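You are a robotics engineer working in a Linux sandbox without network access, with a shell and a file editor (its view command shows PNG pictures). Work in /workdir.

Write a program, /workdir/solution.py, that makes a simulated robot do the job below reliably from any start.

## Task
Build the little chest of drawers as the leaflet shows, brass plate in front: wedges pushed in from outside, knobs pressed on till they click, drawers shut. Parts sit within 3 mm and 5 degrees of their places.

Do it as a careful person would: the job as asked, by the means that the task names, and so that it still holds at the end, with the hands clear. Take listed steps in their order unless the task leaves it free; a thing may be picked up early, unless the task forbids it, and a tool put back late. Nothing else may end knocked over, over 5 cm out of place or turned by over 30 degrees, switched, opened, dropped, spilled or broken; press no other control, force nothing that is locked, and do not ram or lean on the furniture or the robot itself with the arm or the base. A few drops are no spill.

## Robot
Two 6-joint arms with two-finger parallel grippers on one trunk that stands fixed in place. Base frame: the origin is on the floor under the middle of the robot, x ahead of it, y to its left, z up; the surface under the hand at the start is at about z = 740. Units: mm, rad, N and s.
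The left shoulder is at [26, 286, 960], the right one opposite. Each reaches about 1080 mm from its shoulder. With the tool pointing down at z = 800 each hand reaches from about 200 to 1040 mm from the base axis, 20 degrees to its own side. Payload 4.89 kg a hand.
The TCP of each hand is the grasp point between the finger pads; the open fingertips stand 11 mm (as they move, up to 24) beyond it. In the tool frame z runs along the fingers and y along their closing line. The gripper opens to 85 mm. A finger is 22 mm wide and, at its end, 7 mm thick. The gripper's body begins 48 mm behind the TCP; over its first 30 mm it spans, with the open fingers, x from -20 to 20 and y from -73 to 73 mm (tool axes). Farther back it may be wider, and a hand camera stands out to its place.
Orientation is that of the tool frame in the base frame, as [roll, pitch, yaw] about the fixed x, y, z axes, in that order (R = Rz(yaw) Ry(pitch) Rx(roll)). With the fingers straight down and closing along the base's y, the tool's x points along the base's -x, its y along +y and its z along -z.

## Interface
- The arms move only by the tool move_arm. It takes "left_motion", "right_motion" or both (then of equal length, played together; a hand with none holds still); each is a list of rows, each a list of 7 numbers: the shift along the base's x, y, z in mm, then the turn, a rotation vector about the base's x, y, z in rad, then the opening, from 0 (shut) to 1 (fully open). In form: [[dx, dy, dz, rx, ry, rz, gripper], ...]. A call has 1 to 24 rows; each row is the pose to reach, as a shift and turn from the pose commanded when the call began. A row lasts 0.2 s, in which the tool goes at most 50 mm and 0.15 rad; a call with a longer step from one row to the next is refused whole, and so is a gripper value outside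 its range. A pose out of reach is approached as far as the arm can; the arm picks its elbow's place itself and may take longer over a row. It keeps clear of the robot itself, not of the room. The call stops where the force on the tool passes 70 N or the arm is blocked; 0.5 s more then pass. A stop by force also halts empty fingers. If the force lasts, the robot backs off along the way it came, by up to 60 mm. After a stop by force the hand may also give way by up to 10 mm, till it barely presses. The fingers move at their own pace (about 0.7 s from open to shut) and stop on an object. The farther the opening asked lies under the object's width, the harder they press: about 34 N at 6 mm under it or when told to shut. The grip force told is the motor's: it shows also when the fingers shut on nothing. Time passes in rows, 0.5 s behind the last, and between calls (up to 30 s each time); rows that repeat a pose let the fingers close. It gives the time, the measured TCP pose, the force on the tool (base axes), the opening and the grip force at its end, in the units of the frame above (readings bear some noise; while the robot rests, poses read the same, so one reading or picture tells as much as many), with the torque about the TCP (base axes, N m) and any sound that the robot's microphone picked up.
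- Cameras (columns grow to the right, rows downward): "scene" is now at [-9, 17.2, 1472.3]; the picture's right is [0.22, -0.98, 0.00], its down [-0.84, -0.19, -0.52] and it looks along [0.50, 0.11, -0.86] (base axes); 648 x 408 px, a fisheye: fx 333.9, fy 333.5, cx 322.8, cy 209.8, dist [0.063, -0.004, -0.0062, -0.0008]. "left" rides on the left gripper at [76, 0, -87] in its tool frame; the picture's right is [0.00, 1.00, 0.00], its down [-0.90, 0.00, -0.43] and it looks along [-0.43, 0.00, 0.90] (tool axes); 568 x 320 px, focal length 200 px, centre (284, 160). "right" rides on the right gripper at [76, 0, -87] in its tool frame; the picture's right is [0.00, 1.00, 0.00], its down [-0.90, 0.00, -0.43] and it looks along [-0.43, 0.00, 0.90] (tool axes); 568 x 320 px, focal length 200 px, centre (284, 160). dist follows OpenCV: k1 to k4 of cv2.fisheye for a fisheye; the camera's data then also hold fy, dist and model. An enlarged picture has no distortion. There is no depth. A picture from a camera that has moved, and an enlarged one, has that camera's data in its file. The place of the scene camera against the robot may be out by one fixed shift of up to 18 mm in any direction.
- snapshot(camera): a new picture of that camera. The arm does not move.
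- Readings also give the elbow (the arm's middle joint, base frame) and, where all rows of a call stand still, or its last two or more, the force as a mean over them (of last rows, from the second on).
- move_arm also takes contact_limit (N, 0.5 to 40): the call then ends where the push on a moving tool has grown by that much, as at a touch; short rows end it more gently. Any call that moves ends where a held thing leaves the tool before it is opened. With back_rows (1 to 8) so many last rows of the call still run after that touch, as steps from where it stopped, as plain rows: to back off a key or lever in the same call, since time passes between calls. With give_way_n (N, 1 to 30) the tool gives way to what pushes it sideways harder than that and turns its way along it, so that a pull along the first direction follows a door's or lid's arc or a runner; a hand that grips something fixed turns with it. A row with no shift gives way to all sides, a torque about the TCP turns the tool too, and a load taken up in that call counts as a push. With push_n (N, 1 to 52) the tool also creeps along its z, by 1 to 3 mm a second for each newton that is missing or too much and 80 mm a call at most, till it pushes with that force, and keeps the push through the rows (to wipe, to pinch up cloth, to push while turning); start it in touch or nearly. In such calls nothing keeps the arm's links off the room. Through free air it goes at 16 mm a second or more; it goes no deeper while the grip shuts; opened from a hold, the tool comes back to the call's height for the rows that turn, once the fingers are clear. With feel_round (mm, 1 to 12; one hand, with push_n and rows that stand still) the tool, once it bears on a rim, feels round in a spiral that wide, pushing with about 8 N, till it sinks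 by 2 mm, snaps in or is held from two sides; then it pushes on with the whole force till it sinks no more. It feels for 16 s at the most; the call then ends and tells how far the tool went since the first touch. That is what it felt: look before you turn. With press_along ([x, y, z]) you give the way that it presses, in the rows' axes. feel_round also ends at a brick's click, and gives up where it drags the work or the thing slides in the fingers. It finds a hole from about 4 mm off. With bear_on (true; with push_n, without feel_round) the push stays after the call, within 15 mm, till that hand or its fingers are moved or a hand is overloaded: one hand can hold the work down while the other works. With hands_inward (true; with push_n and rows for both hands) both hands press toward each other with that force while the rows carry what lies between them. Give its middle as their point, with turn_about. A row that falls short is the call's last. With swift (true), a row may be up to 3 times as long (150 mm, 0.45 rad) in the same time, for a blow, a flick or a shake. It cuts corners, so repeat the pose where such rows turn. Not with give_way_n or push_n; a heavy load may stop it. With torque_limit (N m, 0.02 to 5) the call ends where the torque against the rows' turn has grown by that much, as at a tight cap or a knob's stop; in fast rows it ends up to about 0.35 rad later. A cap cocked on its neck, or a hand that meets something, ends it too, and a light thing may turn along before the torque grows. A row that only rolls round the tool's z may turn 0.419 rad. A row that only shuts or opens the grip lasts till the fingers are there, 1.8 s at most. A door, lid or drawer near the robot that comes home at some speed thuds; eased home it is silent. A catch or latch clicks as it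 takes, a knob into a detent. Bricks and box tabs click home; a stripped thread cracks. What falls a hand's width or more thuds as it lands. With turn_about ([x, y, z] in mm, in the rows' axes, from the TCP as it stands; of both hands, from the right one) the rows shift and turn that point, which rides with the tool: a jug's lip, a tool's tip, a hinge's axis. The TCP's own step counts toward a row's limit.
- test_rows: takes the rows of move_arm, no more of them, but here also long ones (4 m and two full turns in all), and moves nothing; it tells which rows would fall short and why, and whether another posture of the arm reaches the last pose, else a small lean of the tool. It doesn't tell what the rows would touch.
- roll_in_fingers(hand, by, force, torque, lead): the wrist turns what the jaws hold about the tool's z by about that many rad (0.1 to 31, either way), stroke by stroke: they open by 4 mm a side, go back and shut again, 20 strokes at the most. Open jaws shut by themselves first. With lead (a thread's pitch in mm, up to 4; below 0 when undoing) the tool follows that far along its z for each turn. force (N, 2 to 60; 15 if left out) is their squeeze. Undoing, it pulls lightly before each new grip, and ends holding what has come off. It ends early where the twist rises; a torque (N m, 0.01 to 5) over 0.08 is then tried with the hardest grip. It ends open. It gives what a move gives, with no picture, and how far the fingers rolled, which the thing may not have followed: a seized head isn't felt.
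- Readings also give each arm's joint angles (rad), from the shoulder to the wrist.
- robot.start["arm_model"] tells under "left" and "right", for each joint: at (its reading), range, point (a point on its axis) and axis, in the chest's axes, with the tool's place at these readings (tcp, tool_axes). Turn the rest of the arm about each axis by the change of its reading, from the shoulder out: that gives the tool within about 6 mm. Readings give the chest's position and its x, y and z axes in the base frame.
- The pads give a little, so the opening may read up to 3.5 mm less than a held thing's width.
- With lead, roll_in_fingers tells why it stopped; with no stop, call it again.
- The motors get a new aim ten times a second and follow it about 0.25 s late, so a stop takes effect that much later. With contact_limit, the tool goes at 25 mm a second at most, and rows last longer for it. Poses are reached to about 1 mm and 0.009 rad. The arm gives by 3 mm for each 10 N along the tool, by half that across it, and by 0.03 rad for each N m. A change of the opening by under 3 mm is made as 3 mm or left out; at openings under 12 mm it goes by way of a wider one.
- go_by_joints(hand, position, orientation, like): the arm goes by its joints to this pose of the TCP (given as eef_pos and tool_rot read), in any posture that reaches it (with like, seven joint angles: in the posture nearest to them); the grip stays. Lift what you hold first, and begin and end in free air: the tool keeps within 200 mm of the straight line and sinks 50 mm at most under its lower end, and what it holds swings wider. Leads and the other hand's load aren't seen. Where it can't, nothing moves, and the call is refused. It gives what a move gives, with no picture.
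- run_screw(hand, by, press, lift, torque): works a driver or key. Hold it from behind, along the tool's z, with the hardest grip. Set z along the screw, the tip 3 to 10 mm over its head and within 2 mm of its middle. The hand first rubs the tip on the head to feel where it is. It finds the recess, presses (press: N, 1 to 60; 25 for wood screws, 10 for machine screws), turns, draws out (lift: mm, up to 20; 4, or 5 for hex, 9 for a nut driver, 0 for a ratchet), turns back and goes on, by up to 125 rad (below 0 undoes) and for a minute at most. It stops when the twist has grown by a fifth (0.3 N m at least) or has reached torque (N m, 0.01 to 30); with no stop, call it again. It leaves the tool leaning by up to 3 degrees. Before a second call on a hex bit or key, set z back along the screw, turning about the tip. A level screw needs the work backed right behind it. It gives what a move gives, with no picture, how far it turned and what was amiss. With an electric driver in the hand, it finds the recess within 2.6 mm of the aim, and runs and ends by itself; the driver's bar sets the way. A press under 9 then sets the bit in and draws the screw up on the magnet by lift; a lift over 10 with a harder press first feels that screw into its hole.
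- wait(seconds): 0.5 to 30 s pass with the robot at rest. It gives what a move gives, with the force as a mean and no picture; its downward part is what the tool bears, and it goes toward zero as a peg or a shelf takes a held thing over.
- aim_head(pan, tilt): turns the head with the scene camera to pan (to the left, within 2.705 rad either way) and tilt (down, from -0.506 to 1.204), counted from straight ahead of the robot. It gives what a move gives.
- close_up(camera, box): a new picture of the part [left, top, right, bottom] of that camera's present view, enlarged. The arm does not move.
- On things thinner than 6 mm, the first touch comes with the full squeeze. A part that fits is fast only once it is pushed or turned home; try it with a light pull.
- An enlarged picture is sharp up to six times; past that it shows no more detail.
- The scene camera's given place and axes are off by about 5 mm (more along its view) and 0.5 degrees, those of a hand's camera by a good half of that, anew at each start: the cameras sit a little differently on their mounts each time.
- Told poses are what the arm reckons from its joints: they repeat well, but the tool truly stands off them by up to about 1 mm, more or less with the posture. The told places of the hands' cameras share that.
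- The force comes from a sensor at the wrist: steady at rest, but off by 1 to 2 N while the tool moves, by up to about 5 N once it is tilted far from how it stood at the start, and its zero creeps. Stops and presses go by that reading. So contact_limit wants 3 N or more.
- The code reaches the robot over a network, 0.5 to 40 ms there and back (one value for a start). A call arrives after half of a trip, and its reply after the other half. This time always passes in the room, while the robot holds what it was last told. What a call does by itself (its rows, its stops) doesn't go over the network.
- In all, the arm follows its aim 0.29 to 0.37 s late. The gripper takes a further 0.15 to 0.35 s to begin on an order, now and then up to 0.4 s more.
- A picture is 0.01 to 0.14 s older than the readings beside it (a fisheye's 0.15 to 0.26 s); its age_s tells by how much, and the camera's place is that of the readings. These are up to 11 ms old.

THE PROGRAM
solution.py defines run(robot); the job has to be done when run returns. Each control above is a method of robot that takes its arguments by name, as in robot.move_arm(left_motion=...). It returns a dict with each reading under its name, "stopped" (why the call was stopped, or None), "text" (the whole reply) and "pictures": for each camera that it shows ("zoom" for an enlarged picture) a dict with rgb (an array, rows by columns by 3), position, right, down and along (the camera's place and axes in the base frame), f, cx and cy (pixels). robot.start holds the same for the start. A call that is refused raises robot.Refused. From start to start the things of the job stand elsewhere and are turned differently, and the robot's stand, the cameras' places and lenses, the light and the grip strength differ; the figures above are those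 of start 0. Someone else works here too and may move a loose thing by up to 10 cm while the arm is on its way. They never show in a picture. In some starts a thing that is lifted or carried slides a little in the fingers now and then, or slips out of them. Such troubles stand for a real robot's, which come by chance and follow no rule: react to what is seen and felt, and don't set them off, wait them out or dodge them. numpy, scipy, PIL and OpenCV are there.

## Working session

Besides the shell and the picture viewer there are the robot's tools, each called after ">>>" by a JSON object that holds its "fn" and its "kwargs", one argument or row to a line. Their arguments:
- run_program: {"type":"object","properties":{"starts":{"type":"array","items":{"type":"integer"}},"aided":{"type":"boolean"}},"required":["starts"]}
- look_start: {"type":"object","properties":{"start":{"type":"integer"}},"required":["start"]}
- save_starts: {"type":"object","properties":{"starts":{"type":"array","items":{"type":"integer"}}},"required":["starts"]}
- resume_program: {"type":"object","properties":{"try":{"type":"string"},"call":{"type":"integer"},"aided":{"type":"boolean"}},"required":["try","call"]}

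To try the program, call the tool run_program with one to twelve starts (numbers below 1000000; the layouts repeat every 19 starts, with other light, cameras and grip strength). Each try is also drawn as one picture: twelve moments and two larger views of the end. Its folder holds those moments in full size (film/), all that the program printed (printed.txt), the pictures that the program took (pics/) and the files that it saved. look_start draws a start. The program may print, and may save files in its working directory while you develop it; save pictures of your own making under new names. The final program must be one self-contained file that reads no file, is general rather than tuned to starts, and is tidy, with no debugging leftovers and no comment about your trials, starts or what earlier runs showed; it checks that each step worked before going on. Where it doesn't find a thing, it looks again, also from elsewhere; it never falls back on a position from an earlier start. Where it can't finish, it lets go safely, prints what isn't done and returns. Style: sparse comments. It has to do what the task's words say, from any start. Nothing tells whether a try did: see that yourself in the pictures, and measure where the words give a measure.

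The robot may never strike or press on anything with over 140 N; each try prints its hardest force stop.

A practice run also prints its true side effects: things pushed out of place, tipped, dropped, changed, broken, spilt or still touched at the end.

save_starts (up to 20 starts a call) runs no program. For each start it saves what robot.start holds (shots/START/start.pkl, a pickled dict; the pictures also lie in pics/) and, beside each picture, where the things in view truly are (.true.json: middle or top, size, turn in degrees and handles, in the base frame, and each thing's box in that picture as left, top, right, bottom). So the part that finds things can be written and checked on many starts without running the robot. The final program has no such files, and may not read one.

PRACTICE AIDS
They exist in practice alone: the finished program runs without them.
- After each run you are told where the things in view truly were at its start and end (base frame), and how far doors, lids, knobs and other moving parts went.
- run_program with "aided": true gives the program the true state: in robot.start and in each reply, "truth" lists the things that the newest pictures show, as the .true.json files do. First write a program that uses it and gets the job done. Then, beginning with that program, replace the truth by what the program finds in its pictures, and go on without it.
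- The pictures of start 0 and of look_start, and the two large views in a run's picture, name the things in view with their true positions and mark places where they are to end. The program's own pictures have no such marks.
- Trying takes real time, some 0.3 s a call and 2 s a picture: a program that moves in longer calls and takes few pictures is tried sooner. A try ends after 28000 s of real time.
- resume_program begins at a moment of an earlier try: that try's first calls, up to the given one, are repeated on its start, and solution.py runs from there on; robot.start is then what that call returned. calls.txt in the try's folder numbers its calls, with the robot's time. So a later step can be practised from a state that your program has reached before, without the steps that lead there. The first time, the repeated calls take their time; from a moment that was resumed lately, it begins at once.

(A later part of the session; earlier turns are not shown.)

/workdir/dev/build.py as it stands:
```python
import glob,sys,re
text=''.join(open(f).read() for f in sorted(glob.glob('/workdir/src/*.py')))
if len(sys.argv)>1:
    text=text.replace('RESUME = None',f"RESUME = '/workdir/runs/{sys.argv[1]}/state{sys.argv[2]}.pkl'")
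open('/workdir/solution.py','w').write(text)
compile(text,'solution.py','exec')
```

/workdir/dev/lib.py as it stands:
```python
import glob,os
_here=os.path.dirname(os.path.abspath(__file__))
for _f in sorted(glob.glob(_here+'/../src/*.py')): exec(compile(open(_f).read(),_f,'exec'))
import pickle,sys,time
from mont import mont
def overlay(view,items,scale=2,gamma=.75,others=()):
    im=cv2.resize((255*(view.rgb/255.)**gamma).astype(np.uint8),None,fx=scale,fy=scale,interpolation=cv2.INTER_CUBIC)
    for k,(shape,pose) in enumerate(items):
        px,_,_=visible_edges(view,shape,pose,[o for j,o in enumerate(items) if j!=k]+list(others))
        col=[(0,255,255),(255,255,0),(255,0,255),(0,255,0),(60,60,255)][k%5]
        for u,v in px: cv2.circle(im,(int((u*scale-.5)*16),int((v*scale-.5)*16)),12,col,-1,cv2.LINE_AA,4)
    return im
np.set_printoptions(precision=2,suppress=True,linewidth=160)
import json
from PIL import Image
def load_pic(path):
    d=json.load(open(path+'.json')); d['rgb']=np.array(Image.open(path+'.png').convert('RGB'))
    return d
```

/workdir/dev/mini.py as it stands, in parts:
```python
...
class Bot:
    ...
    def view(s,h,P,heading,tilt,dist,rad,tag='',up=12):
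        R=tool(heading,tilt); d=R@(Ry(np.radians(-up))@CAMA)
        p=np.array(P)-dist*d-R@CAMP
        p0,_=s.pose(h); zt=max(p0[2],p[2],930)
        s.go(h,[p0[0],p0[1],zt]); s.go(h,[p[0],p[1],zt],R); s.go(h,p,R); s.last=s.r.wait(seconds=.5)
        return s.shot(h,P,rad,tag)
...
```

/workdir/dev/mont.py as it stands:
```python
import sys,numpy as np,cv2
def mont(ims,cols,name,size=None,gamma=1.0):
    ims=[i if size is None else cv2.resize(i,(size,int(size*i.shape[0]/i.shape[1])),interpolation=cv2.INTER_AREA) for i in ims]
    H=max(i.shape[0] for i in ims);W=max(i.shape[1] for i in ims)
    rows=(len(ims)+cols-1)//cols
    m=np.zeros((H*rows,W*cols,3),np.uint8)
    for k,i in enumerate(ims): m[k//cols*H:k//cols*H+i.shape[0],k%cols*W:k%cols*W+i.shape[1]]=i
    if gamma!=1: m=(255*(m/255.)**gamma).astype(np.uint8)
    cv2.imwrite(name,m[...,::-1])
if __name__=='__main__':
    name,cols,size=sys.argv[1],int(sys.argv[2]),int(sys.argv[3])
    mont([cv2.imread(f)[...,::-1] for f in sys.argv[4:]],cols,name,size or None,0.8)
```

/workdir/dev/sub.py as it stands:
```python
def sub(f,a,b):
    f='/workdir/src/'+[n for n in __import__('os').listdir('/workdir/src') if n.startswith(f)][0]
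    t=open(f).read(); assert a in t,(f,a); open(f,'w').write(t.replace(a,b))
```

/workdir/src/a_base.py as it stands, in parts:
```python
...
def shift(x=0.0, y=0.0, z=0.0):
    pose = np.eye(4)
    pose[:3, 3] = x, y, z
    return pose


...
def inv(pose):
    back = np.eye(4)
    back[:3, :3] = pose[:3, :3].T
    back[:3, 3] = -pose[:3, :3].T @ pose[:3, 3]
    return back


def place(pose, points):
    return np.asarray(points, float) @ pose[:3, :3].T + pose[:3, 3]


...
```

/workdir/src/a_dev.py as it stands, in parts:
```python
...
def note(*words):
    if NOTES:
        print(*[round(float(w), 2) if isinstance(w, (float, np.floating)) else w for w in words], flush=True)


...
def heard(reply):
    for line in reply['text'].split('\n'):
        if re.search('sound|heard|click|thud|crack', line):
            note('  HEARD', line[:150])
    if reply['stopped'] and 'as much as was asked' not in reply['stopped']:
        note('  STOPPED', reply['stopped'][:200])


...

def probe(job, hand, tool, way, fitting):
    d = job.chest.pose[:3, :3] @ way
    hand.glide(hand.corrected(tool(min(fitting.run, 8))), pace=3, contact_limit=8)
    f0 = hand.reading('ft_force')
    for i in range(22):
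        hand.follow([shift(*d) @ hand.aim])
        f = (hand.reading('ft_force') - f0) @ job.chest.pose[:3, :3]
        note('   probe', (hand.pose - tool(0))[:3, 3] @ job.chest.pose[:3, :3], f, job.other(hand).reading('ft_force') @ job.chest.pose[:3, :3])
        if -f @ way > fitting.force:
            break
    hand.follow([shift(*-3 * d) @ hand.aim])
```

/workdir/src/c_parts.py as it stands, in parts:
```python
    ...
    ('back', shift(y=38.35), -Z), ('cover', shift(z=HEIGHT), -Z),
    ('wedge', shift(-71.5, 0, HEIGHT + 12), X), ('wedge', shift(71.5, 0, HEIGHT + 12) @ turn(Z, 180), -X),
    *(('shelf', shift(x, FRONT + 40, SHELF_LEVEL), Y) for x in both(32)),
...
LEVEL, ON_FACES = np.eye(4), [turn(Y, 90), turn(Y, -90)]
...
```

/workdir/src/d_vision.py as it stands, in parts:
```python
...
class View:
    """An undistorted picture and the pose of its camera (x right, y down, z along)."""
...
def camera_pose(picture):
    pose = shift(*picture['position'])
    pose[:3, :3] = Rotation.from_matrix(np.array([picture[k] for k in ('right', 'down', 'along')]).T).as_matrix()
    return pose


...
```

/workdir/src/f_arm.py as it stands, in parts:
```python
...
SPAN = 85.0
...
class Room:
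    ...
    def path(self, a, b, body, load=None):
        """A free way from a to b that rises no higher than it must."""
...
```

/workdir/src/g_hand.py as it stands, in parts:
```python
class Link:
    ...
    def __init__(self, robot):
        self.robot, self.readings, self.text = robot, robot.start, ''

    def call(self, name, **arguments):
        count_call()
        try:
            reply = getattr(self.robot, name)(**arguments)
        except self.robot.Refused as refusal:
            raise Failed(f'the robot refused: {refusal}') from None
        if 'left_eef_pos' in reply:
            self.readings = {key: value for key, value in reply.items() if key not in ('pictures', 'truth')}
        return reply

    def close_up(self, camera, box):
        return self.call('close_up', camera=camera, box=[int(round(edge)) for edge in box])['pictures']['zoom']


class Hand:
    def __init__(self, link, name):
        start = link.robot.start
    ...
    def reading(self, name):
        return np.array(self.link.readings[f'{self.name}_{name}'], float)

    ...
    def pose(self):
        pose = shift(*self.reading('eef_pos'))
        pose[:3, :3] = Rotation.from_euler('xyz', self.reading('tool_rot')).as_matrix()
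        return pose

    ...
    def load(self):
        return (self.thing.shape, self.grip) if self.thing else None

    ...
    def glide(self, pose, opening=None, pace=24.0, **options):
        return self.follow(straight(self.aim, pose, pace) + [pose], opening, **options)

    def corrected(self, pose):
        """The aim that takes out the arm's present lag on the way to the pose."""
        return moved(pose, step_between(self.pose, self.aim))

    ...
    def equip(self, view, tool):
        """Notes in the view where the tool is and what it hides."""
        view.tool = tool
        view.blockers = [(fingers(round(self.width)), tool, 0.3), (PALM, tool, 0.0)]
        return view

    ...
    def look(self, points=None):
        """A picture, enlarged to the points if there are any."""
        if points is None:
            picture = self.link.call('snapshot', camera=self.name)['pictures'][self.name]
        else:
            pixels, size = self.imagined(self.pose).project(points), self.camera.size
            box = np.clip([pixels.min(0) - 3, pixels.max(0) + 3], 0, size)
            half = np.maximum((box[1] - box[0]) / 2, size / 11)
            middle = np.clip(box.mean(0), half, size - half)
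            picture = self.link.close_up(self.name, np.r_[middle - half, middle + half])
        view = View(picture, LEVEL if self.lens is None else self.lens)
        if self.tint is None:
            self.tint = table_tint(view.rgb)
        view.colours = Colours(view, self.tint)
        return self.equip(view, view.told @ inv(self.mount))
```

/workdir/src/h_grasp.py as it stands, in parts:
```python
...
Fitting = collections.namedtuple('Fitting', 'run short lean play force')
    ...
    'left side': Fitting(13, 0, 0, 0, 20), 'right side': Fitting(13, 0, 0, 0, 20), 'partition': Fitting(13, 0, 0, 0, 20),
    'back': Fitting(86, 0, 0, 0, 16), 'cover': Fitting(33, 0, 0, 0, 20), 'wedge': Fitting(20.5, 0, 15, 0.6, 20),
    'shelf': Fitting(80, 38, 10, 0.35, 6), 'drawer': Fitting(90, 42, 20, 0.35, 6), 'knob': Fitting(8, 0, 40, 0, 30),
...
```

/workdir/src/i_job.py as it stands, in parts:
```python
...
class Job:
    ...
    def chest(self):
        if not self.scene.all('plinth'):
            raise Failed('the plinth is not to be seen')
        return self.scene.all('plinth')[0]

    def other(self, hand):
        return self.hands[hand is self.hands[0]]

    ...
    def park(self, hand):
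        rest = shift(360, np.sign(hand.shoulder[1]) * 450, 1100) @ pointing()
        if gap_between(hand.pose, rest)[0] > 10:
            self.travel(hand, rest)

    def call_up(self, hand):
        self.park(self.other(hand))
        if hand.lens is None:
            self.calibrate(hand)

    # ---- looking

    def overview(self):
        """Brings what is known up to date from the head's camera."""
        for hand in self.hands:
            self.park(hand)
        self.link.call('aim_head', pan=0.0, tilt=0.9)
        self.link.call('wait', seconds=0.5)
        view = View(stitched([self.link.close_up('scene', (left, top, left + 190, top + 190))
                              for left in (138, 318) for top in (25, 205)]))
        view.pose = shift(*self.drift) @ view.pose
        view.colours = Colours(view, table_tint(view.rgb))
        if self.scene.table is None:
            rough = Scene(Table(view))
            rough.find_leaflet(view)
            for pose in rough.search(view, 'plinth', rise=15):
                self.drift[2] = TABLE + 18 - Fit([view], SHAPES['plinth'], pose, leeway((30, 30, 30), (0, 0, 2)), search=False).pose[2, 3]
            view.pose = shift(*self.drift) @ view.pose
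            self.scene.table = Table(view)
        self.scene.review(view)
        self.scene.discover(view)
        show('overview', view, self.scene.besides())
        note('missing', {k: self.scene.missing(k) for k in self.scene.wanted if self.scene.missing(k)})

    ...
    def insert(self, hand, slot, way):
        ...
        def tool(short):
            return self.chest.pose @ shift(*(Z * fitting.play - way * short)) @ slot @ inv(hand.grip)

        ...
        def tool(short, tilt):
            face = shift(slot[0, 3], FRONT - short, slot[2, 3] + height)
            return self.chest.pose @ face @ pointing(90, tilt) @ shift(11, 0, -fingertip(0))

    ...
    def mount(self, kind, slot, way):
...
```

>>> {"fn": "run_program", "kwargs": {
  "starts": [13,8]
}}

```text
start 13: the program ran to its end; ended at 368 s after 214 calls; force stops 0; side effects: chest left is still touched; chest top is still touched; chest wedge0 is still touched; picture: runs/011_start13/film.png
truly, at the start (base frame, mm): chest plinth middle [618.0, 128.0, 749.0], turned 140.0 degrees; left chest side middle [891.0, 210.0, 813.0], turned -143.0 degrees; right chest side middle [796.0, 137.0, 813.0], turned -143.0 degrees; chest partition middle [843.0, 173.0, 796.0], turned -143.0 degrees; chest backboard middle [893.0, 108.0, 789.0], turned -143.0 degrees; chest shelf middle [335.0, -95.0, 744.0], turned 56.0 degrees; chest shelf middle [453.0, -179.0, 744.0], turned -134.0 degrees; chest cover board middle [805.0, 349.0, 757.0], turned -134.0 degrees; tusk wedge middle [741.0, -50.0, 747.0], turned -103.0 degrees; tusk wedge middle [672.0, -180.0, 747.0], turned 44.0 degrees; small drawer middle [498.0, 79.0, 758.0], turned -128.0 degrees; small drawer middle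 [382.0, 22.0, 758.0], turned -146.0 degrees; small drawer middle [595.0, -55.0, 758.0], turned -141.0 degrees; small drawer middle [483.0, -92.0, 758.0], turned -124.0 degrees; drawer knob middle [509.0, -228.0, 763.0], turned -127.0 degrees; drawer knob middle [539.0, -251.0, 763.0], turned -127.0 degrees
truly, at the end (base frame, mm): chest plinth middle [647.0, 140.0, 749.0], turned -72.0 degrees; left chest side middle [628.0, 199.0, 809.0], turned -72.0 degrees; right chest side middle [667.0, 78.0, 809.0], turned -72.0 degrees; chest partition middle [641.0, 138.0, 792.0], turned -72.0 degrees; chest backboard middle [684.0, 151.0, 797.0], turned 108.0 degrees; chest shelf middle [335.0, -95.0, 744.0], turned 56.0 degrees; chest shelf middle [453.0, -179.0, 744.0], turned -134.0 degrees; chest cover board middle [648.0, 138.0, 857.0], turned 108.0 degrees; tusk wedge middle [628.0, 200.0, 860.0], turned -72.0 degrees; tusk wedge middle [672.0, -180.0, 747.0], turned 44.0 degrees; small drawer middle [498.0, 79.0, 758.0], turned -128.0 degrees; small drawer middle [382.0, 22.0, 758.0], turned -146.0 degrees; small drawer middle [595.0, -55.0, 758.0], turned -141.0 degrees; small drawer middle [483.0, -92.0, 758.0], turned -124.0 degrees; drawer knob middle [509.0, -228.0, 763.0], turned -127.0 degrees; drawer knob middle [539.0, -251.0, 763.0], turned -127.0 degrees
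e plinth 1 0.68 115 [ 0.55 -0.44  0.44 -0.01 -0.    0.17]
  locate plinth 1 0.73 687 [-1.52  0.73 -0.08 -0.14  0.09 -0.61]
  locate cover 2 0.7 464 [ 1.36 -0.03 -0.06 -0.17 -0.15 -0.  ]
  seen [ 0.34  0.13  0.05  0.09 -0.21 -0.26]
  locate plinth 1 0.71 173 [-0.51  0.09  0.09 -0.01 -0.   -0.13]
  locate plinth 1 0.73 676 [-1.01  0.64 -0.17 -0.22  0.11 -0.45]
  locate cover 2 0.71 524 [ 1.03  0.19 -0.21  0.1  -0.05 -0.07]
  sits [ 0.39  0.36 -0.03  0.19 -0.08 -0.14]
== call 168 clock 301.2 real 437: wedge
take wedge left 0.66 [742.21 -51.38 739.75]
  locate wedge 1 0.63 248 [-0.4   1.2  -0.32  0.08 -0.03  0.18]
  at grasp [-0.05  0.01 -0.17] [-1.4  0.2 -0.1]
  width 13.9 [-1.1  0.7 -0.3]
  watch 18 [ -1.25  40.    30.   230.     0.41   0.48]
  locate plinth 1 0.65 178 [ 0.72 -0.01 -0.18 -0.05  0.09  0.09]
  locate plinth 1 0.61 225 [ 0.    0.76 -0.17 -0.35 -0.22 -0.53]
  locate wedge 2 0.58 338 [ 1.09 -0.7  -0.13  1.55  0.73  0.06]
  steady [-0.51  0.05 -0.77] [-7.5 -3.1 31.6] 20.0
  entry [ 0.38 -0.12  0.26]
   probe [-7.94 -0.07  0.41] [ 0.38 -0.13  0.  ] [-0.12 -5.89 31.28]
   probe [-6.49  0.18  0.31] [ 0.22 -0.28 -0.  ] [-0.22 -5.86 31.48]
   probe [-5.19 -0.03  0.12] [ 0.63  0.32 -0.5 ] [-0.19 -5.77 31.28]
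   probe [-4.94  0.09  0.62] [ 0.48 -0.15 -0.9 ] [-0.28 -5.42 31.38]
   probe [-3.89  0.06  0.12] [ 0.16  0.48 -0.3 ] [ 0.1  -5.23 31.18]
   probe [-2.63  0.38  0.43] [-0.35  1.17 -0.9 ] [-0.09 -5.17 31.48]
   probe [-1.43  0.2   0.23] [ 0.03  0.73 -0.8 ] [-0.25 -5.01 31.08]
   probe [-0.67  0.26  0.33] [ 0.66  0.41 -0.3 ] [-0.41 -4.85 31.38]
   probe [-0.35  0.26  0.34] [ 0.35  0.42 -1.  ] [-0.28 -4.79 31.18]
   probe [ 1.07  0.43 -0.26] [ 0.03  0.73 -0.3 ] [-0.32 -4.57 31.18]
   probe [2.27 0.24 0.34] [-0.03  1.17 -1.1 ] [-0.41 -4.53 31.08]
   probe [ 3.44  0.28 -0.15] [ 0.19  0.57 -0.1 ] [-0.63 -4.25 31.08]
   probe [3.69 0.4  0.15] [-0.66 -0.41 -0.7 ] [-0.32 -4.25 31.18]
   probe [4.64 0.4  0.25] [-1.13  0.38 -2.4 ] [ 0.03 -4.15 30.99]
   probe [4.96 0.4  0.25] [-2.81  0.73 -2.41] [ 0.06 -4.06 31.19]
   probe [5.37 0.37 0.46] [-5.02  1.04 -2.21] [ 1.45 -4.31 31.39]
   probe [5.81 0.44 0.46] [-5.79  0.33  0.08] [ 2.12 -4.21 31.29]
   probe [6.98 0.47 0.66] [-8.07  1.71  0.78] [ 3.54 -4.37 31.3 ]
   probe [7.2  0.5  0.76] [-9.68  1.93  0.37] [ 4.01 -4.52 31.6 ]
   probe [7.45 0.63 0.76] [-10.69  -1.11   0.66] [ 4.42 -4.56 32.9 ]
   probe [7.71 0.76 0.57] [-13.63  -0.45   0.95] [ 4.74 -4.56 32.9 ]
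Not done: the left hand was stopped: it fell short

start 8: the program ran to its end; ended at 220 s after 142 calls; force stops 0; side effects: none; picture: runs/011_start8/film.png
truly, at the start (base frame, mm): chest plinth middle [659.0, 116.0, 749.0], turned -135.0 degrees; left chest side middle [943.0, 275.0, 813.0], turned -136.0 degrees; right chest side middle [857.0, 192.0, 813.0], turned -136.0 degrees; chest partition middle [900.0, 233.0, 796.0], turned -136.0 degrees; chest backboard middle [957.0, 174.0, 789.0], turned -136.0 degrees; chest shelf middle [308.0, -78.0, 744.0], turned 134.0 degrees; chest shelf middle [424.0, -157.0, 744.0], turned -130.0 degrees; chest cover board middle [759.0, 338.0, 757.0], turned -143.0 degrees; tusk wedge middle [683.0, -7.0, 747.0], turned 138.0 degrees; tusk wedge middle [610.0, -161.0, 747.0], turned -163.0 degrees; small drawer middle [477.0, 110.0, 758.0], turned -134.0 degrees; small drawer middle [425.0, -19.0, 758.0], turned -153.0 degrees; small drawer middle [539.0, -1.0, 758.0], turned -115.0 degrees; small drawer middle [510.0, -106.0, 758.0], turned -125.0 degrees; drawer knob middle [509.0, -210.0, 763.0], turned -144.0 degrees; drawer knob middle [531.0, -241.0, 763.0], turned -144.0 degrees
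truly, at the end (base frame, mm): chest plinth middle [653.0, 118.0, 749.0], turned -131.0 degrees; left chest side middle [695.0, 166.0, 809.0], turned -131.0 degrees; right chest side middle [611.0, 69.0, 809.0], turned -131.0 degrees; chest partition middle [900.0, 233.0, 796.0], turned -136.0 degrees; chest backboard middle [957.0, 174.0, 789.0], turned -136.0 degrees; chest shelf middle [308.0, -78.0, 744.0], turned 134.0 degrees; chest shelf middle [424.0, -157.0, 744.0], turned -130.0 degrees; chest cover board middle [759.0, 338.0, 757.0], turned -143.0 degrees; tusk wedge middle [683.0, -7.0, 747.0], turned 138.0 degrees; tusk wedge middle [610.0, -161.0, 747.0], turned -163.0 degrees; small drawer middle [477.0, 110.0, 758.0], turned -134.0 degrees; small drawer middle [425.0, -19.0, 758.0], turned -153.0 degrees; small drawer middle [539.0, -1.0, 758.0], turned -115.0 degrees; small drawer middle [510.0, -106.0, 758.0], turned -125.0 degrees; drawer knob middle [509.0, -210.0, 763.0], turned -144.0 degrees; drawer knob middle [531.0, -241.0, 763.0], turned -144.0 degrees

  locate plinth 1 0.7 773 [ 0.43 -0.37  0.01 -0.07 -0.   -0.02]
  locate plinth 1 0.74 698 [ 0.41  1.02 -0.38 -0.09 -0.05  0.1 ]
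  locate right side 2 0.77 472 [-0.97 -0.97 -0.23  0.25 -0.03 -0.06]
  entry [-0.05  0.06 -0.45]
  left [-0.1   1.22 11.36  0.15 -0.09 -0.  ] [-0.3  0.2 -1.1]
  locate plinth 1 0.7 715 [ 0.09  0.22 -0.1  -0.01 -0.   -0.05]
  locate plinth 1 0.74 638 [ 0.21  0.83 -0.24 -0.08 -0.05  0.13]
  locate right side 2 0.75 537 [-1.16 -0.73  2.38 -0.08  0.57  0.03]
  seen [ 1.44  0.97 13.84 -0.23 -0.53  0.09]
  locate plinth 1 0.71 765 [ 0.08  0.04  0.02 -0.    0.    0.02]
  locate plinth 1 0.73 683 [ 0.19  0.74 -0.24 -0.08 -0.04  0.16]
  locate right side 2 0.77 486 [ 0.07 -0.88 -0.34  0.15  0.21  0.02]
  entry [-0.01  0.06 -0.07]
  left [-1.07  3.76 12.33  0.31  0.17  0.05] [-0.8 -0.3 -0.6]
  locate plinth 1 0.7 601 [-3.36  2.79 -0.27  0.02  0.02  0.09]
  locate plinth 1 0.74 642 [-0.09  1.11 -0.08 -0.14 -0.04  0.21]
  locate right side 2 0.72 481 [-6.91  4.8  -7.99 -1.52 -1.64 -0.12]
  seen [-0.22 -0.34  4.62  2.58  0.11 -0.15]
  locate plinth 1 0.69 715 [0.33 0.12 0.16 0.02 0.02 0.13]
  locate plinth 1 0.74 675 [ 0.02  0.76 -0.14 -0.16 -0.04  0.27]
  locate right side 2 0.74 434 [-0.1  -0.84 -0.09  0.04  0.16  0.05]
  entry [-0.01  0.21 -0.1 ]
  left [-0.22  1.74 12.32  0.36  0.14 -0.18] [ 0.2 -0.5  0.7]
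  locate plinth 1 0.65 678 [ 0.17 -0.09 -0.12  0.    0.01 -0.03]
  locate plinth 1 0.76 637 [-0.14  0.86 -0.05 -0.15 -0.07  0.26]
  locate right side 2 0.73 494 [-0.37 -0.9   0.73 -0.05  0.28  0.06]
  seen [ 0.75  1.91 13.16  0.19 -0.07 -0.09]
  locate plinth 1 0.68 709 [-0.14 -0.1   0.12  0.01  0.04  0.04]
  locate plinth 1 0.74 672 [ 0.12  0.87 -0.19 -0.16 -0.08  0.25]
  locate right side 2 0.76 438 [ 0.43 -1.04 -0.36  0.1   0.13  0.09]
  entry [-0.32 -0.31 -0.29]
  left [ 0.04 -0.35 -0.04 -0.24  0.18 -0.23] [ 0.5 -0.1  3.4]
  locate plinth 1 0.68 620 [ 0.21 -0.3  -0.04  0.01 -0.    0.2 ]
  locate plinth 1 0.74 600 [-0.1   1.12 -0.35 -0.17 -0.01  0.26]
  locate right side 2 0.72 483 [ 0.62 -0.9   0.27 -0.06 -0.29 -0.06]
  seen [ 0.23  0.12  0.28  0.02  0.33 -0.49]
  locate plinth 1 0.7 607 [ 0.03  0.03  0.15 -0.01  0.01 -0.02]
  locate plinth 1 0.75 606 [-0.11  1.06 -0.43 -0.16 -0.04  0.25]
  locate right side 2 0.73 517 [ 0.35 -0.96  0.11 -0.26  0.27  0.06]
  sits [ 0.25  0.01  0.27 -0.09 -0.04 -0.45]
== call 142 clock 219.9 real 355: partition
take partition left 0.43 [899.57 232.54 761.2 ]
Not done: no free way for the right hand
```

```bash
cd /workdir && grep -v "locate plinth" runs/011_start13/printed.txt | head -80 | cut -c1-130; grep -v "locate plinth" runs/011_start8/printed.txt | head -40| cut -c1-130; ls runs/011_start8/seen | tr '\n' ' '; ls runs/011_start13/seen | tail -12| tr '\n' ' '
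```

```text
missing {}
lens left 4 [ 1.77 -1.51 -0.08  0.35  0.18  0.22] [617.69 127.32 757.73]
lens right 4 [ 0.6  -2.01 -2.74 -0.11 -0.07  0.03] [616.74 127.82 757.98]
site 5.66 []
site at [644. 140. 758.] -71.38
take plinth left 0.22 [616.74 127.82 757.98]
  at grasp [-0.14 -0.17  0.18] [-0.9  0.4 -0.3]
  width 51.5 [0.1 0.7 0.9]
  down -0.31 [-0.1  0.3 -2.3]
== call 41 clock 97.7 real 134: left side
take left side left 0.49 [893.53 208.54 761.18]
  locate left side 1 0.68 196 [-1.97  0.89  0.59  0.03  0.02 -0.33]
  at grasp [-0.07 -0.13  0.44] [ 0.   0.2 -0.1]
  width 12.1 [-0.4  0.5 -0.4]
  watch 15 [ -1.58  80.    30.   230.     0.32   0.4 ]
  locate left side 2 0.81 542 [-0.02 -1.16 -0.59  0.06  0.02  0.36]
  entry [ 0.07  0.01 -0.11]
  left [ 0.19  0.64 -0.    0.16 -0.01 -0.15] [0.4 1.  1.9]
  locate left side 2 0.77 589 [-0.36  0.01  0.19 -0.    0.18 -0.09]
  seen [-0.03 -0.06  0.   -0.01  0.05 -0.08]
  locate left side 2 0.74 636 [-0.2  -0.04 -0.47  0.05  0.05 -0.05]
  sits [-0.06 -0.26 -0.   -0.02  0.05 -0.1 ]
== call 63 clock 130.2 real 183: right side
take right side left 0.14 [796.21 135.93 761.64]
  locate right side 1 0.7 159 [-0.21  0.81  0.15  0.01  0.05  0.05]
  at grasp [0.1  0.08 0.26] [-0.6 -0.3 -0.6]
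  width 12.1 [-0.2  0.4  0. ]
  watch 18 [ -1.07   0.    30.   310.     0.4    0.73]
  locate right side 2 0.69 514 [-0.14 -1.12 -0.45 -0.14  0.04 -0.1 ]
  entry [-0.02  0.04 -0.44]
  left [ 0.08  0.02  0.16 -0.01 -0.05  0.1 ] [-0.4  0.7  2.2]
  locate right side 2 0.69 507 [-0.66 -0.44 -0.21  0.04  0.25  0.04]
  seen [ 0.08 -0.47  0.06 -0.3   0.09  0.17]
  locate right side 2 0.66 586 [ 0.15 -0.29 -0.49  0.05 -0.16  0.06]
  sits [ 0.11 -0.11  0.09 -0.11  0.12  0.25]
== call 89 clock 170.2 real 243: partition
take partition left 0.21 [843.65 173.34 761.09]
  locate partition 1 0.82 141 [ 0.11 -0.08  0.48 -0.03  0.04 -0.02]
  at grasp [-0.95 -0.78 -0.28] [ 0.   0.7 -0.3]
  width 12.1 [-0.4  1.  -0.4]
  watch 15 [ -1.19  80.    30.   230.     0.41   0.56]
  locate partition 2 0.82 268 [-0.36 -1.06 -0.24 -0.1   0.06  0.24]
  entry [-0.16 -0.13  0.19]
  left [-0.02  0.28 -0.51 -0.06 -0.05 -0.2 ] [-2.4  0.9  2.8]
  locate partition 2 0.84 270 [-0.31 -0.29  0.11  0.11 -0.07 -0.1 ]
  seen [-0.06  0.01 -0.46  0.04  0.04 -0.26]
  locate partition 2 0.86 302 [-0.38 -0.34  0.09  0.05 -0.04 -0.09]
  sits [-0.03  0.08 -0.34  0.1   0.   -0.29]
== call 116 clock 210.5 real 305: back
take back left 0.73 [893.07 108.6  749.06]
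  locate back 1 0.86 128 [-0.25 -0.44  0.17 -0.   -0.05 -0.1 ]
  at grasp [-0.37 -0.25 -0.24] [-0.6  0.5  0.8]
  width 5.9 [-0.7  0.9  0.2]
  watch 26 [ -0.95  60.    15.   230.     0.42   0.85]
  locate back 2 0.67 276 [ 0.64 -0.44 -0.13  0.62  0.02  0.25]
  entry [-0.16 -0.12 -0.15]
  left [0.36 0.19 0.43 0.14 0.02 0.07] [-1.2  0.5  2.9]
  locate back 2 0.76 97 [ 0.24  0.09 -0.13  0.27  0.37  0.32]
  seen [ 0.29 -0.04  0.12 -0.04  0.27  0.58]
  locate back 2 0.87 192 [ 0.83  0.1  -1.34  0.18  0.14 -0.65]
  sits [-0.01 -0.08 -0.53 -0.06  0.42  0.17]
== call 139 clock 252.8 real 366: cover
take cover left 0.09 [804.53 348.54 739.65]
  locate cover 1 0.73 354 [ 1.01 -0.09 -0.04  0.07 -0.   -0.02]
  at grasp [ 0.16 -0.39 -0.14] [-1.3  1.5  0.1]
  width 16.1 [-1.6  0.4  0.3]
  watch 15 [ -1.62  20.    30.   230.     0.25   0.63]
  locate cover 2 0.82 485 [ 0.67 -0.27 -0.26  0.54  0.18  0.16]
  entry [ 0.18 -0.26  0.15]
  left [ 0.46 -0.77  0.55 -0.01 -0.01 -0.09] [-2.2  0.6  3.9]
  locate cover 2 0.7 464 [ 1.36 -0.03 -0.06 -0.17 -0.15 -0.  ]
  seen [ 0.34  0.13  0.05  0.09 -0.21 -0.26]
  locate cover 2 0.71 524 [ 1.03  0.19 -0.21  0.1  -0.05 -0.07]
  sits [ 0.39  0.36 -0.03  0.19 -0.08 -0.14]
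== call 168 clock 301.2 real 437: wedge
take wedge left 0.66 [742.21 -51.38 739.75]
  locate wedge 1 0.63 248 [-0.4   1.2  -0.32  0.08 -0.03  0.18]
  at grasp [-0.05  0.01 -0.17] [-1.4  0.2 -0.1]
  width 13.9 [-1.1  0.7 -0.3]
  watch 18 [ -1.25  40.    30.   230.     0.41   0.48]
missing {}
lens left 4 [ 2.41 -0.4  -4.71 -0.17 -0.15 -0.13] [658.39 115.5  757.9 ]
lens right 4 [ 1.09 -0.54 -7.61 -0.16  0.38  0.01] [659.41 115.95 757.96]
site 6.52 []
site at [656. 116. 758.] -131.82
take plinth left 0.02 [659.41 115.95 757.96]
  at grasp [0.13 0.34 0.11] [-0.5  0.4  0.6]
  width 51.6 [-0.3  0.2  3.4]
  down 0.42 [ 0.3  0.2 -1.1]
== call 40 clock 94.7 real 131: left side
take left side left 0.93 [944.64 271.75 761.06]
  locate left side 1 0.65 209 [-2.55  2.49  0.69  0.03 -0.01 -0.16]
  at grasp [ 0.72 -0.08 -0.34] [-0.3 -1.2  1.5]
  width 11.9 [ 0.1 -0.3  1.4]
  watch 24 [ -1.58  20.    30.   230.     0.32   0.41]
  locate left side 2 0.72 521 [ 2.48 -3.23 -0.83 -1.68 -2.36  0.14]
  entry [ 0.44 -0.55 -0.  ]
  left [-0.82  1.7  12.01  0.79  0.19 -0.46] [1.2 0.  2.4]
  locate left side 2 0.71 609 [-1.37 -0.6   0.96  0.45  0.86  0.04]
  seen [ 0.36  0.88 13.01 -0.15 -0.05 -0.39]
  locate left side 2 0.75 538 [ 0.13 -1.25 -0.43 -0.16 -0.05 -0.08]
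  entry [-0.8   0.41  0.08]
  left [-0.42  1.88 11.9   0.78 -0.16 -0.16] [ 0.6 -0.3  1.8]
  locate left side 2 0.69 609 [-1.94  0.14  1.07  0.54  1.02  0.1 ]
  seen [ 0.77  0.52 12.93 -0.32 -0.46 -0.02]
  locate left side 2 0.73 536 [ 0.31 -1.28 -0.23 -0.18 -0.05  0.06]
  entry [-0.57  0.24 -0.83]
  left [ 0.04 -0.33 -0.93 -0.04  0.19 -0.04] [ 0.1 -0.5  1.3]
  locate left side 2 0.72 585 [-0.09 -0.64  0.66  0.14 -0.09 -0.06]
  seen [-0.26 -0.31 -0.09 -0.08  0.34 -0.12]
  locate left side 2 0.7 617 [-0.02 -1.5  -0.01 -0.35  0.08 -0.02]
  sits [-0.2  -0.19 -0.26  0.02  0.11 -0.08]
== call 85 clock 147.8 real 222: right side
take right side left 0.24 [855.48 190.81 761.85]
  locate right side 1 0.65 173 [0.5  0.04 0.45 0.03 0.02 0.17]
  at grasp [-0.48  0.03  0.18] [0.5 0.1 0.8]
  width 11.9 [0.5 0.1 0.9]
  watch 27 [ -1.07 160.    30.   230.     0.37   0.52]
  locate right side 2 0.77 472 [-0.97 -0.97 -0.23  0.25 -0.03 -0.06]
  entry [-0.05  0.06 -0.45]
0008_overview.jpg 0010_calibrate.jpg 0012_calibrate.jpg 0014_calibrate.jpg 0016_calibrate.jpg 0020_calibrate.jpg 0022_calibrate.jpg 0024_calibrate.jpg 0026_calibrate.jpg 0031_inspect_plinth.jpg 0040_inspect_plinth.jpg 0042_inspect_left_side.jpg 0054_left_side_own.jpg 0054_left_side_second.jpg 0061_left_side_own.jpg 0061_left_side_second.jpg 0064_left_side_own.jpg 0064_left_side_second.jpg 0071_left_side_own.jpg 0071_left_side_second.jpg 0074_left_side_own.jpg 0074_left_side_second.jpg 0081_left_side_own.jpg 0081_left_side_second.jpg 0085_left_side_own.jpg 0085_left_side_second.jpg 0089_inspect_right_side.jpg 0101_right_side_own.jpg 0101_right_side_second.jpg 0108_right_side_own.jpg 0108_right_side_second.jpg 0111_right_side_own.jpg 0111_right_side_second.jpg 0118_right_side_own.jpg 0118_right_side_second.jpg 0121_right_side_own.jpg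 0121_right_side_second.jpg 0128_right_side_own.jpg 0128_right_side_second.jpg 0131_right_side_own.jpg 0131_right_side_second.jpg 0138_right_side_own.jpg 0138_right_side_second.jpg 0142_right_side_own.jpg 0142_right_side_second.jpg 0139_back_own.jpg 0139_back_second.jpg 0144_inspect_cover.jpg 0157_cover_own.jpg 0157_cover_second.jpg 0164_cover_own.jpg 0164_cover_second.jpg 0168_cover_own.jpg 0168_cover_second.jpg 0172_inspect_wedge.jpg 0184_wedge_own.jpg 0184_wedge_second.jpg 
```

```bash
cd /workdir && python3 - <<'E'
import sys; sys.path.insert(0,'dev')
from lib import *
for run in ('011_start8','011_start13'):
    s=pickle.load(open(f'runs/{run}/start.pkl','rb'))
    for n in ('left','right'):
        P=shift(*s[n+'_eef_pos']); P[:3,:3]=Rotation.from_euler('xyz',s[n+'_tool_rot']).as_matrix()
        m=inv(P)@camera_pose(s['pictures'][n]); print(run,n,m[:3,3],np.degrees(Rotation.from_matrix(m[:3,:3]).as_euler('xyz')), s[n+'_eef_pos'],s[n+'_tool_rot'])
    import glob
    pics=sorted(glob.glob(f'runs/{run}/pics/*zoom.png'))
    for f in sorted(glob.glob(f'runs/{run}/state*.pkl'),key=lambda f:int(f.split('state')[-1][:-4])):
        st=pickle.load(open(f,'rb')); r=st['readings']
        for n in ('left','right'):
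            P=shift(*r[n+'_eef_pos']); P[:3,:3]=Rotation.from_euler('xyz',r[n+'_tool_rot']).as_matrix()
            c=[inv(P)@camera_pose(json.load(open(p[:-4]+'.json'))) for p in pics]
            m=min(c,key=lambda m:np.linalg.norm(m[:3,3]-(76,0,-87)))
            if np.linalg.norm(m[:3,3]-(76,0,-87))<8: print('  ',f[-12:],n,m[:3,3],np.degrees(Rotation.from_matrix(m[:3,:3]).as_euler('xyz')))
E
```

```text
011_start8 left [ 77.5   -0.59 -86.2 ] [-25.49  -0.05  90.13] [591.7, 213.6, 1076.5] [3.142, 0.0, -3.141]
011_start8 right [ 75.87   0.56 -86.65] [-25.51  -0.04  90.11] [701.0, -301.6, 1038.1] [-3.138, -0.002, -3.138]
   /state40.pkl left [ 76.8   -1.44 -86.3 ] [-25.54  -0.06  90.1 ]
   /state85.pkl left [ 76.82  -1.28 -86.3 ] [-25.54  -0.14  90.12]
   /state85.pkl right [ 75.65   0.33 -86.35] [-25.46  -0.12  90.04]
   state142.pkl left [ 76.82  -1.21 -86.31] [-25.55  -0.06  90.11]
   state142.pkl right [ 76.64  -0.47 -86.82] [-25.41  -0.04  90.17]
011_start13 left [ 75.67  -0.8  -86.35] [-25.5    0.03  89.88] [518.4, 212.9, 1081.7] [-3.141, -0.002, 3.141]
011_start13 right [ 77.27  -0.08 -86.75] [-25.56   0.04  89.95] [710.2, -244.4, 1004.5] [3.142, -0.002, 3.141]
   /state41.pkl left [ 76.04  -0.89 -86.06] [-25.48  -0.02  89.97]
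   /state63.pkl left [ 75.98  -1.06 -86.03] [-25.48   0.09  89.94]
   /state63.pkl right [ 76.44   0.39 -86.67] [-25.48   0.    89.92]
   /state89.pkl left [ 75.79  -0.94 -86.15] [-25.46  -0.01  89.89]
   /state89.pkl right [ 76.91   0.12 -87.08] [-25.5   -0.04  90.  ]
   state116.pkl left [ 76.2   -1.   -86.05] [-25.53   0.08  89.94]
   state116.pkl right [ 76.23   0.42 -86.55] [-25.54   0.05  89.98]
   state139.pkl left [ 75.16   0.62 -86.  ] [-25.46  -0.01  89.93]
   state139.pkl right [ 76.45   0.79 -86.75] [-25.43   0.05  90.02]
   state168.pkl left [ 75.38   0.37 -85.98] [-25.51   0.03  89.95]
   state168.pkl right [ 76.78   0.44 -86.77] [-25.54   0.02  89.96]
```

```bash
cd /workdir && python3 - <<'E'
import sys,re; sys.path.insert(0,'dev')
from sub import sub
sub('g_',"""        if points is None:
            picture = self.link.call('snapshot'""","""        self.link.rest()
        if points is None:
            picture = self.link.call('snapshot'""")
sub('g_',"view = View(picture, LEVEL if","view = View({**picture, 'position': place(self.pose, self.mount[:3, 3])}, LEVEL if")
sub('g_',"return self.equip(view, view.told @ inv(self.mount))","return self.equip(view, self.pose)")
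sub('g_',"self.robot, self.readings, self.text = robot, robot.start, ''","self.robot, self.readings, self.rested = robot, robot.start, True")
sub('g_',"""('pictures', 'truth')}
        return reply
""","""('pictures', 'truth')}
            self.rested = name == 'wait'
        return reply

    def rest(self):
        \"\"\"Lets the arms creep to their end, so that the readings go with the next picture.\"\"\"
        if not self.rested:
            self.call('wait', seconds=0.6)
""")
sub('i_',"        self.link.call('wait', seconds=0.5)\n","        self.link.rest()\n")
sub('i_',"""        self.park(self.other(hand))
        if hand.lens""","""        try:
            self.park(self.other(hand))
        except Failed:
            self.park(hand)
            self.park(self.other(hand))
        if hand.lens""")
sub('i_',"""        for hand in self.hands:
            self.park(hand)
""","""        self.park_both()
""")
sub('i_',"""    def call_up(self, hand):
        try:
            self.park(self.other(hand))
        except Failed:
            self.park(hand)
            self.park(self.other(hand))
""","""    def make_way(self, hand):
        try:
            self.park(self.other(hand))
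        except Failed:
            self.park(hand)
            self.park(self.other(hand))

    def park_both(self):
        self.make_way(self.hands[0])
        self.park(self.hands[0])

    def call_up(self, hand):
        self.make_way(hand)
""")
sub('c_',"shift(-71.5,","shift(-66.5,"); sub('c_',"shift(71.5,","shift(66.5,")
sub('h_',"Fitting(20.5, 0, 15, 0.6, 20)","Fitting(25.5, 0, 15, 0.4, 30)")
t=open('src/a_dev.py').read()
t=t[:t.index('def probe')]+'''def probe(job, hand, tool, way, fitting):
    d = job.chest.pose[:3, :3] @ way
    hand.glide(hand.corrected(tool(min(fitting.run, 5))), pace=3, contact_limit=8)
    f0 = hand.reading('ft_force')
    def step(s):
        r = job.link.call('move_arm', **{hand.name + '_motion': [[*map(float, s * d), 0, 0, 0, hand.opening / SPAN]]})
        heard(r)
        hand.aim = hand.pose if r['stopped'] else shift(*s * d) @ hand.aim
        f = (hand.reading('ft_force') - f0) @ job.chest.pose[:3, :3]
        note('   probe', (hand.pose - tool(0))[:3, 3] @ job.chest.pose[:3, :3], f, job.other(hand).reading('ft_force') @ job.chest.pose[:3, :3])
        return -f @ way
    for i in range(22):
        if step(1.5) > fitting.force:
            break
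    for i in range(22):
        if step(-1.5) < (-12 if hand.thing.kind == 'wedge' else 2) or (hand.pose - tool(0))[:3, 3] @ d < -4:
            break
    hand.aim = hand.pose
'''
open('src/a_dev.py','w').write(t)
E
python3 dev/build.py 011_start13 168; cd runs/011_start13/seen; python3 /workdir/dev/mont.py /workdir/pics/m.png 2 900 0184* 0157*
```

```text
(no output)
```

View /workdir/pics/m.png

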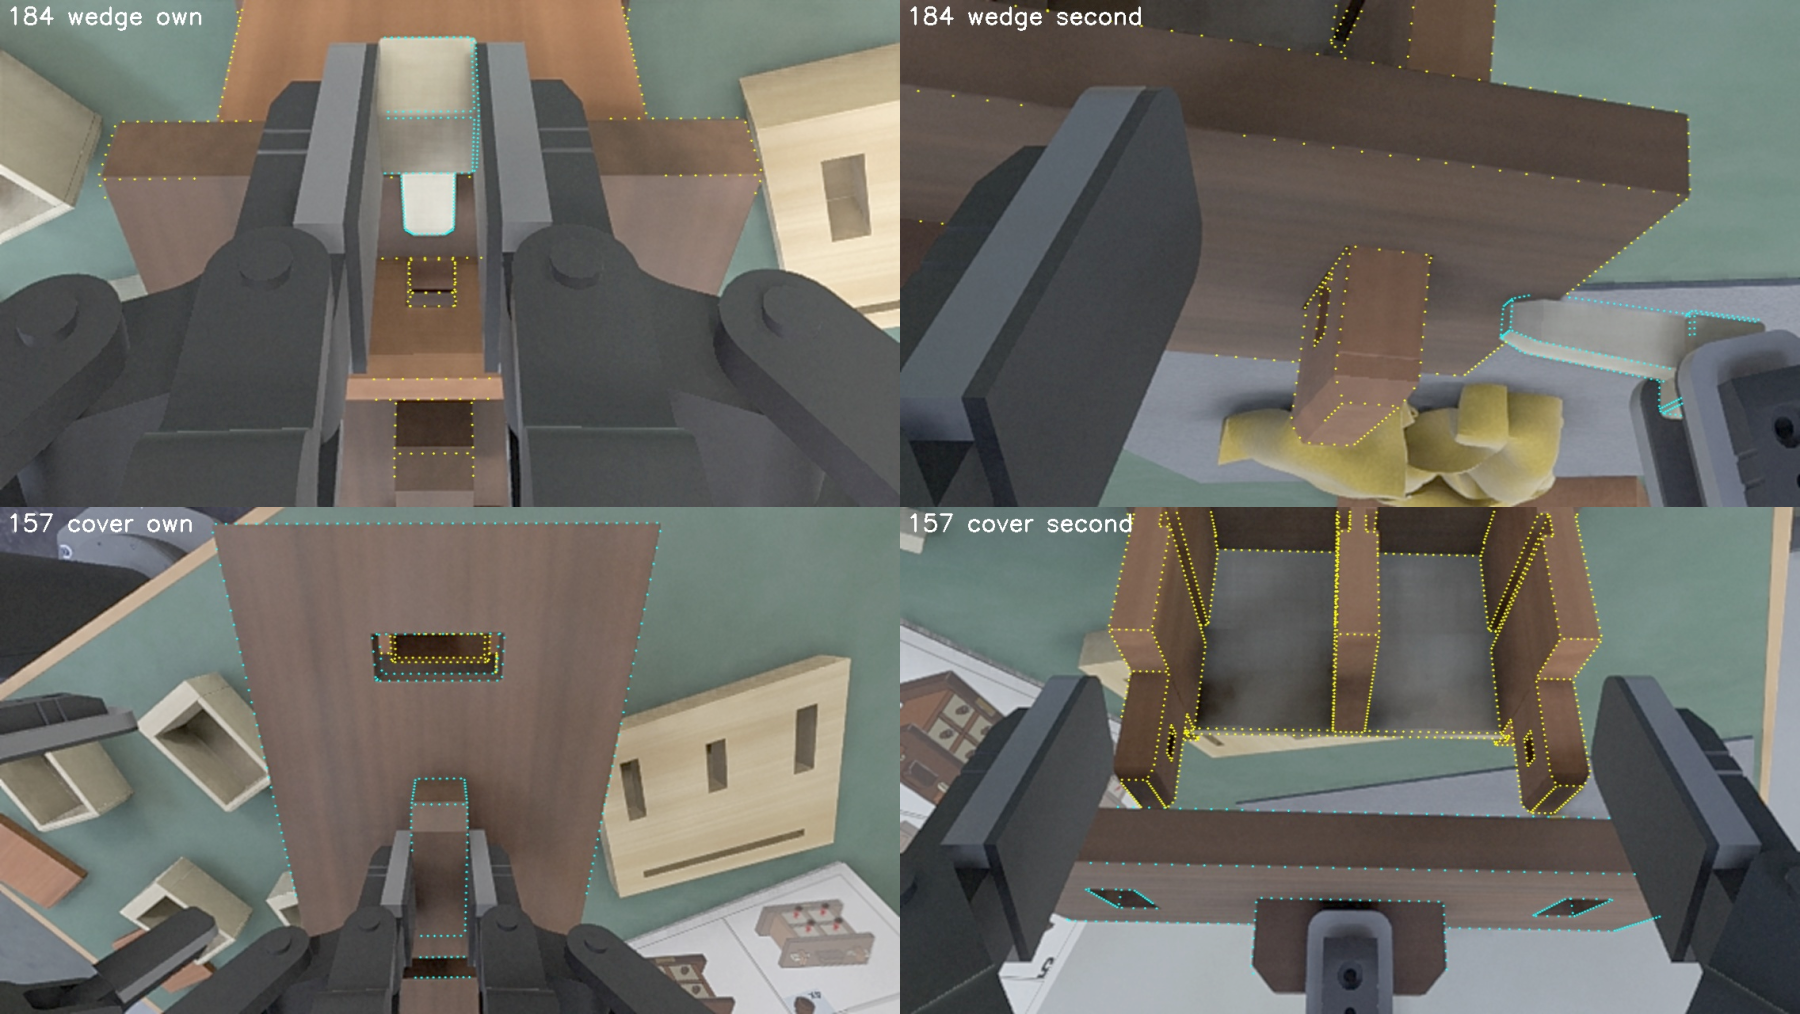

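```bash
cd /workdir && python3 - <<'E'
import sys,re; sys.path.insert(0,'dev')
from sub import sub
sub('i_',"((0, 10), (15, 15), (30, 20)), (230, 310)","((10, 10), (30, 5), (45, 0)), (230, 310)")
sub('i_',"        note('  locate'","        if thing.kind != 'plinth' or sureness < 0.55: note('  locate'")
E
python3 dev/build.py
```

```text
(no output)
```

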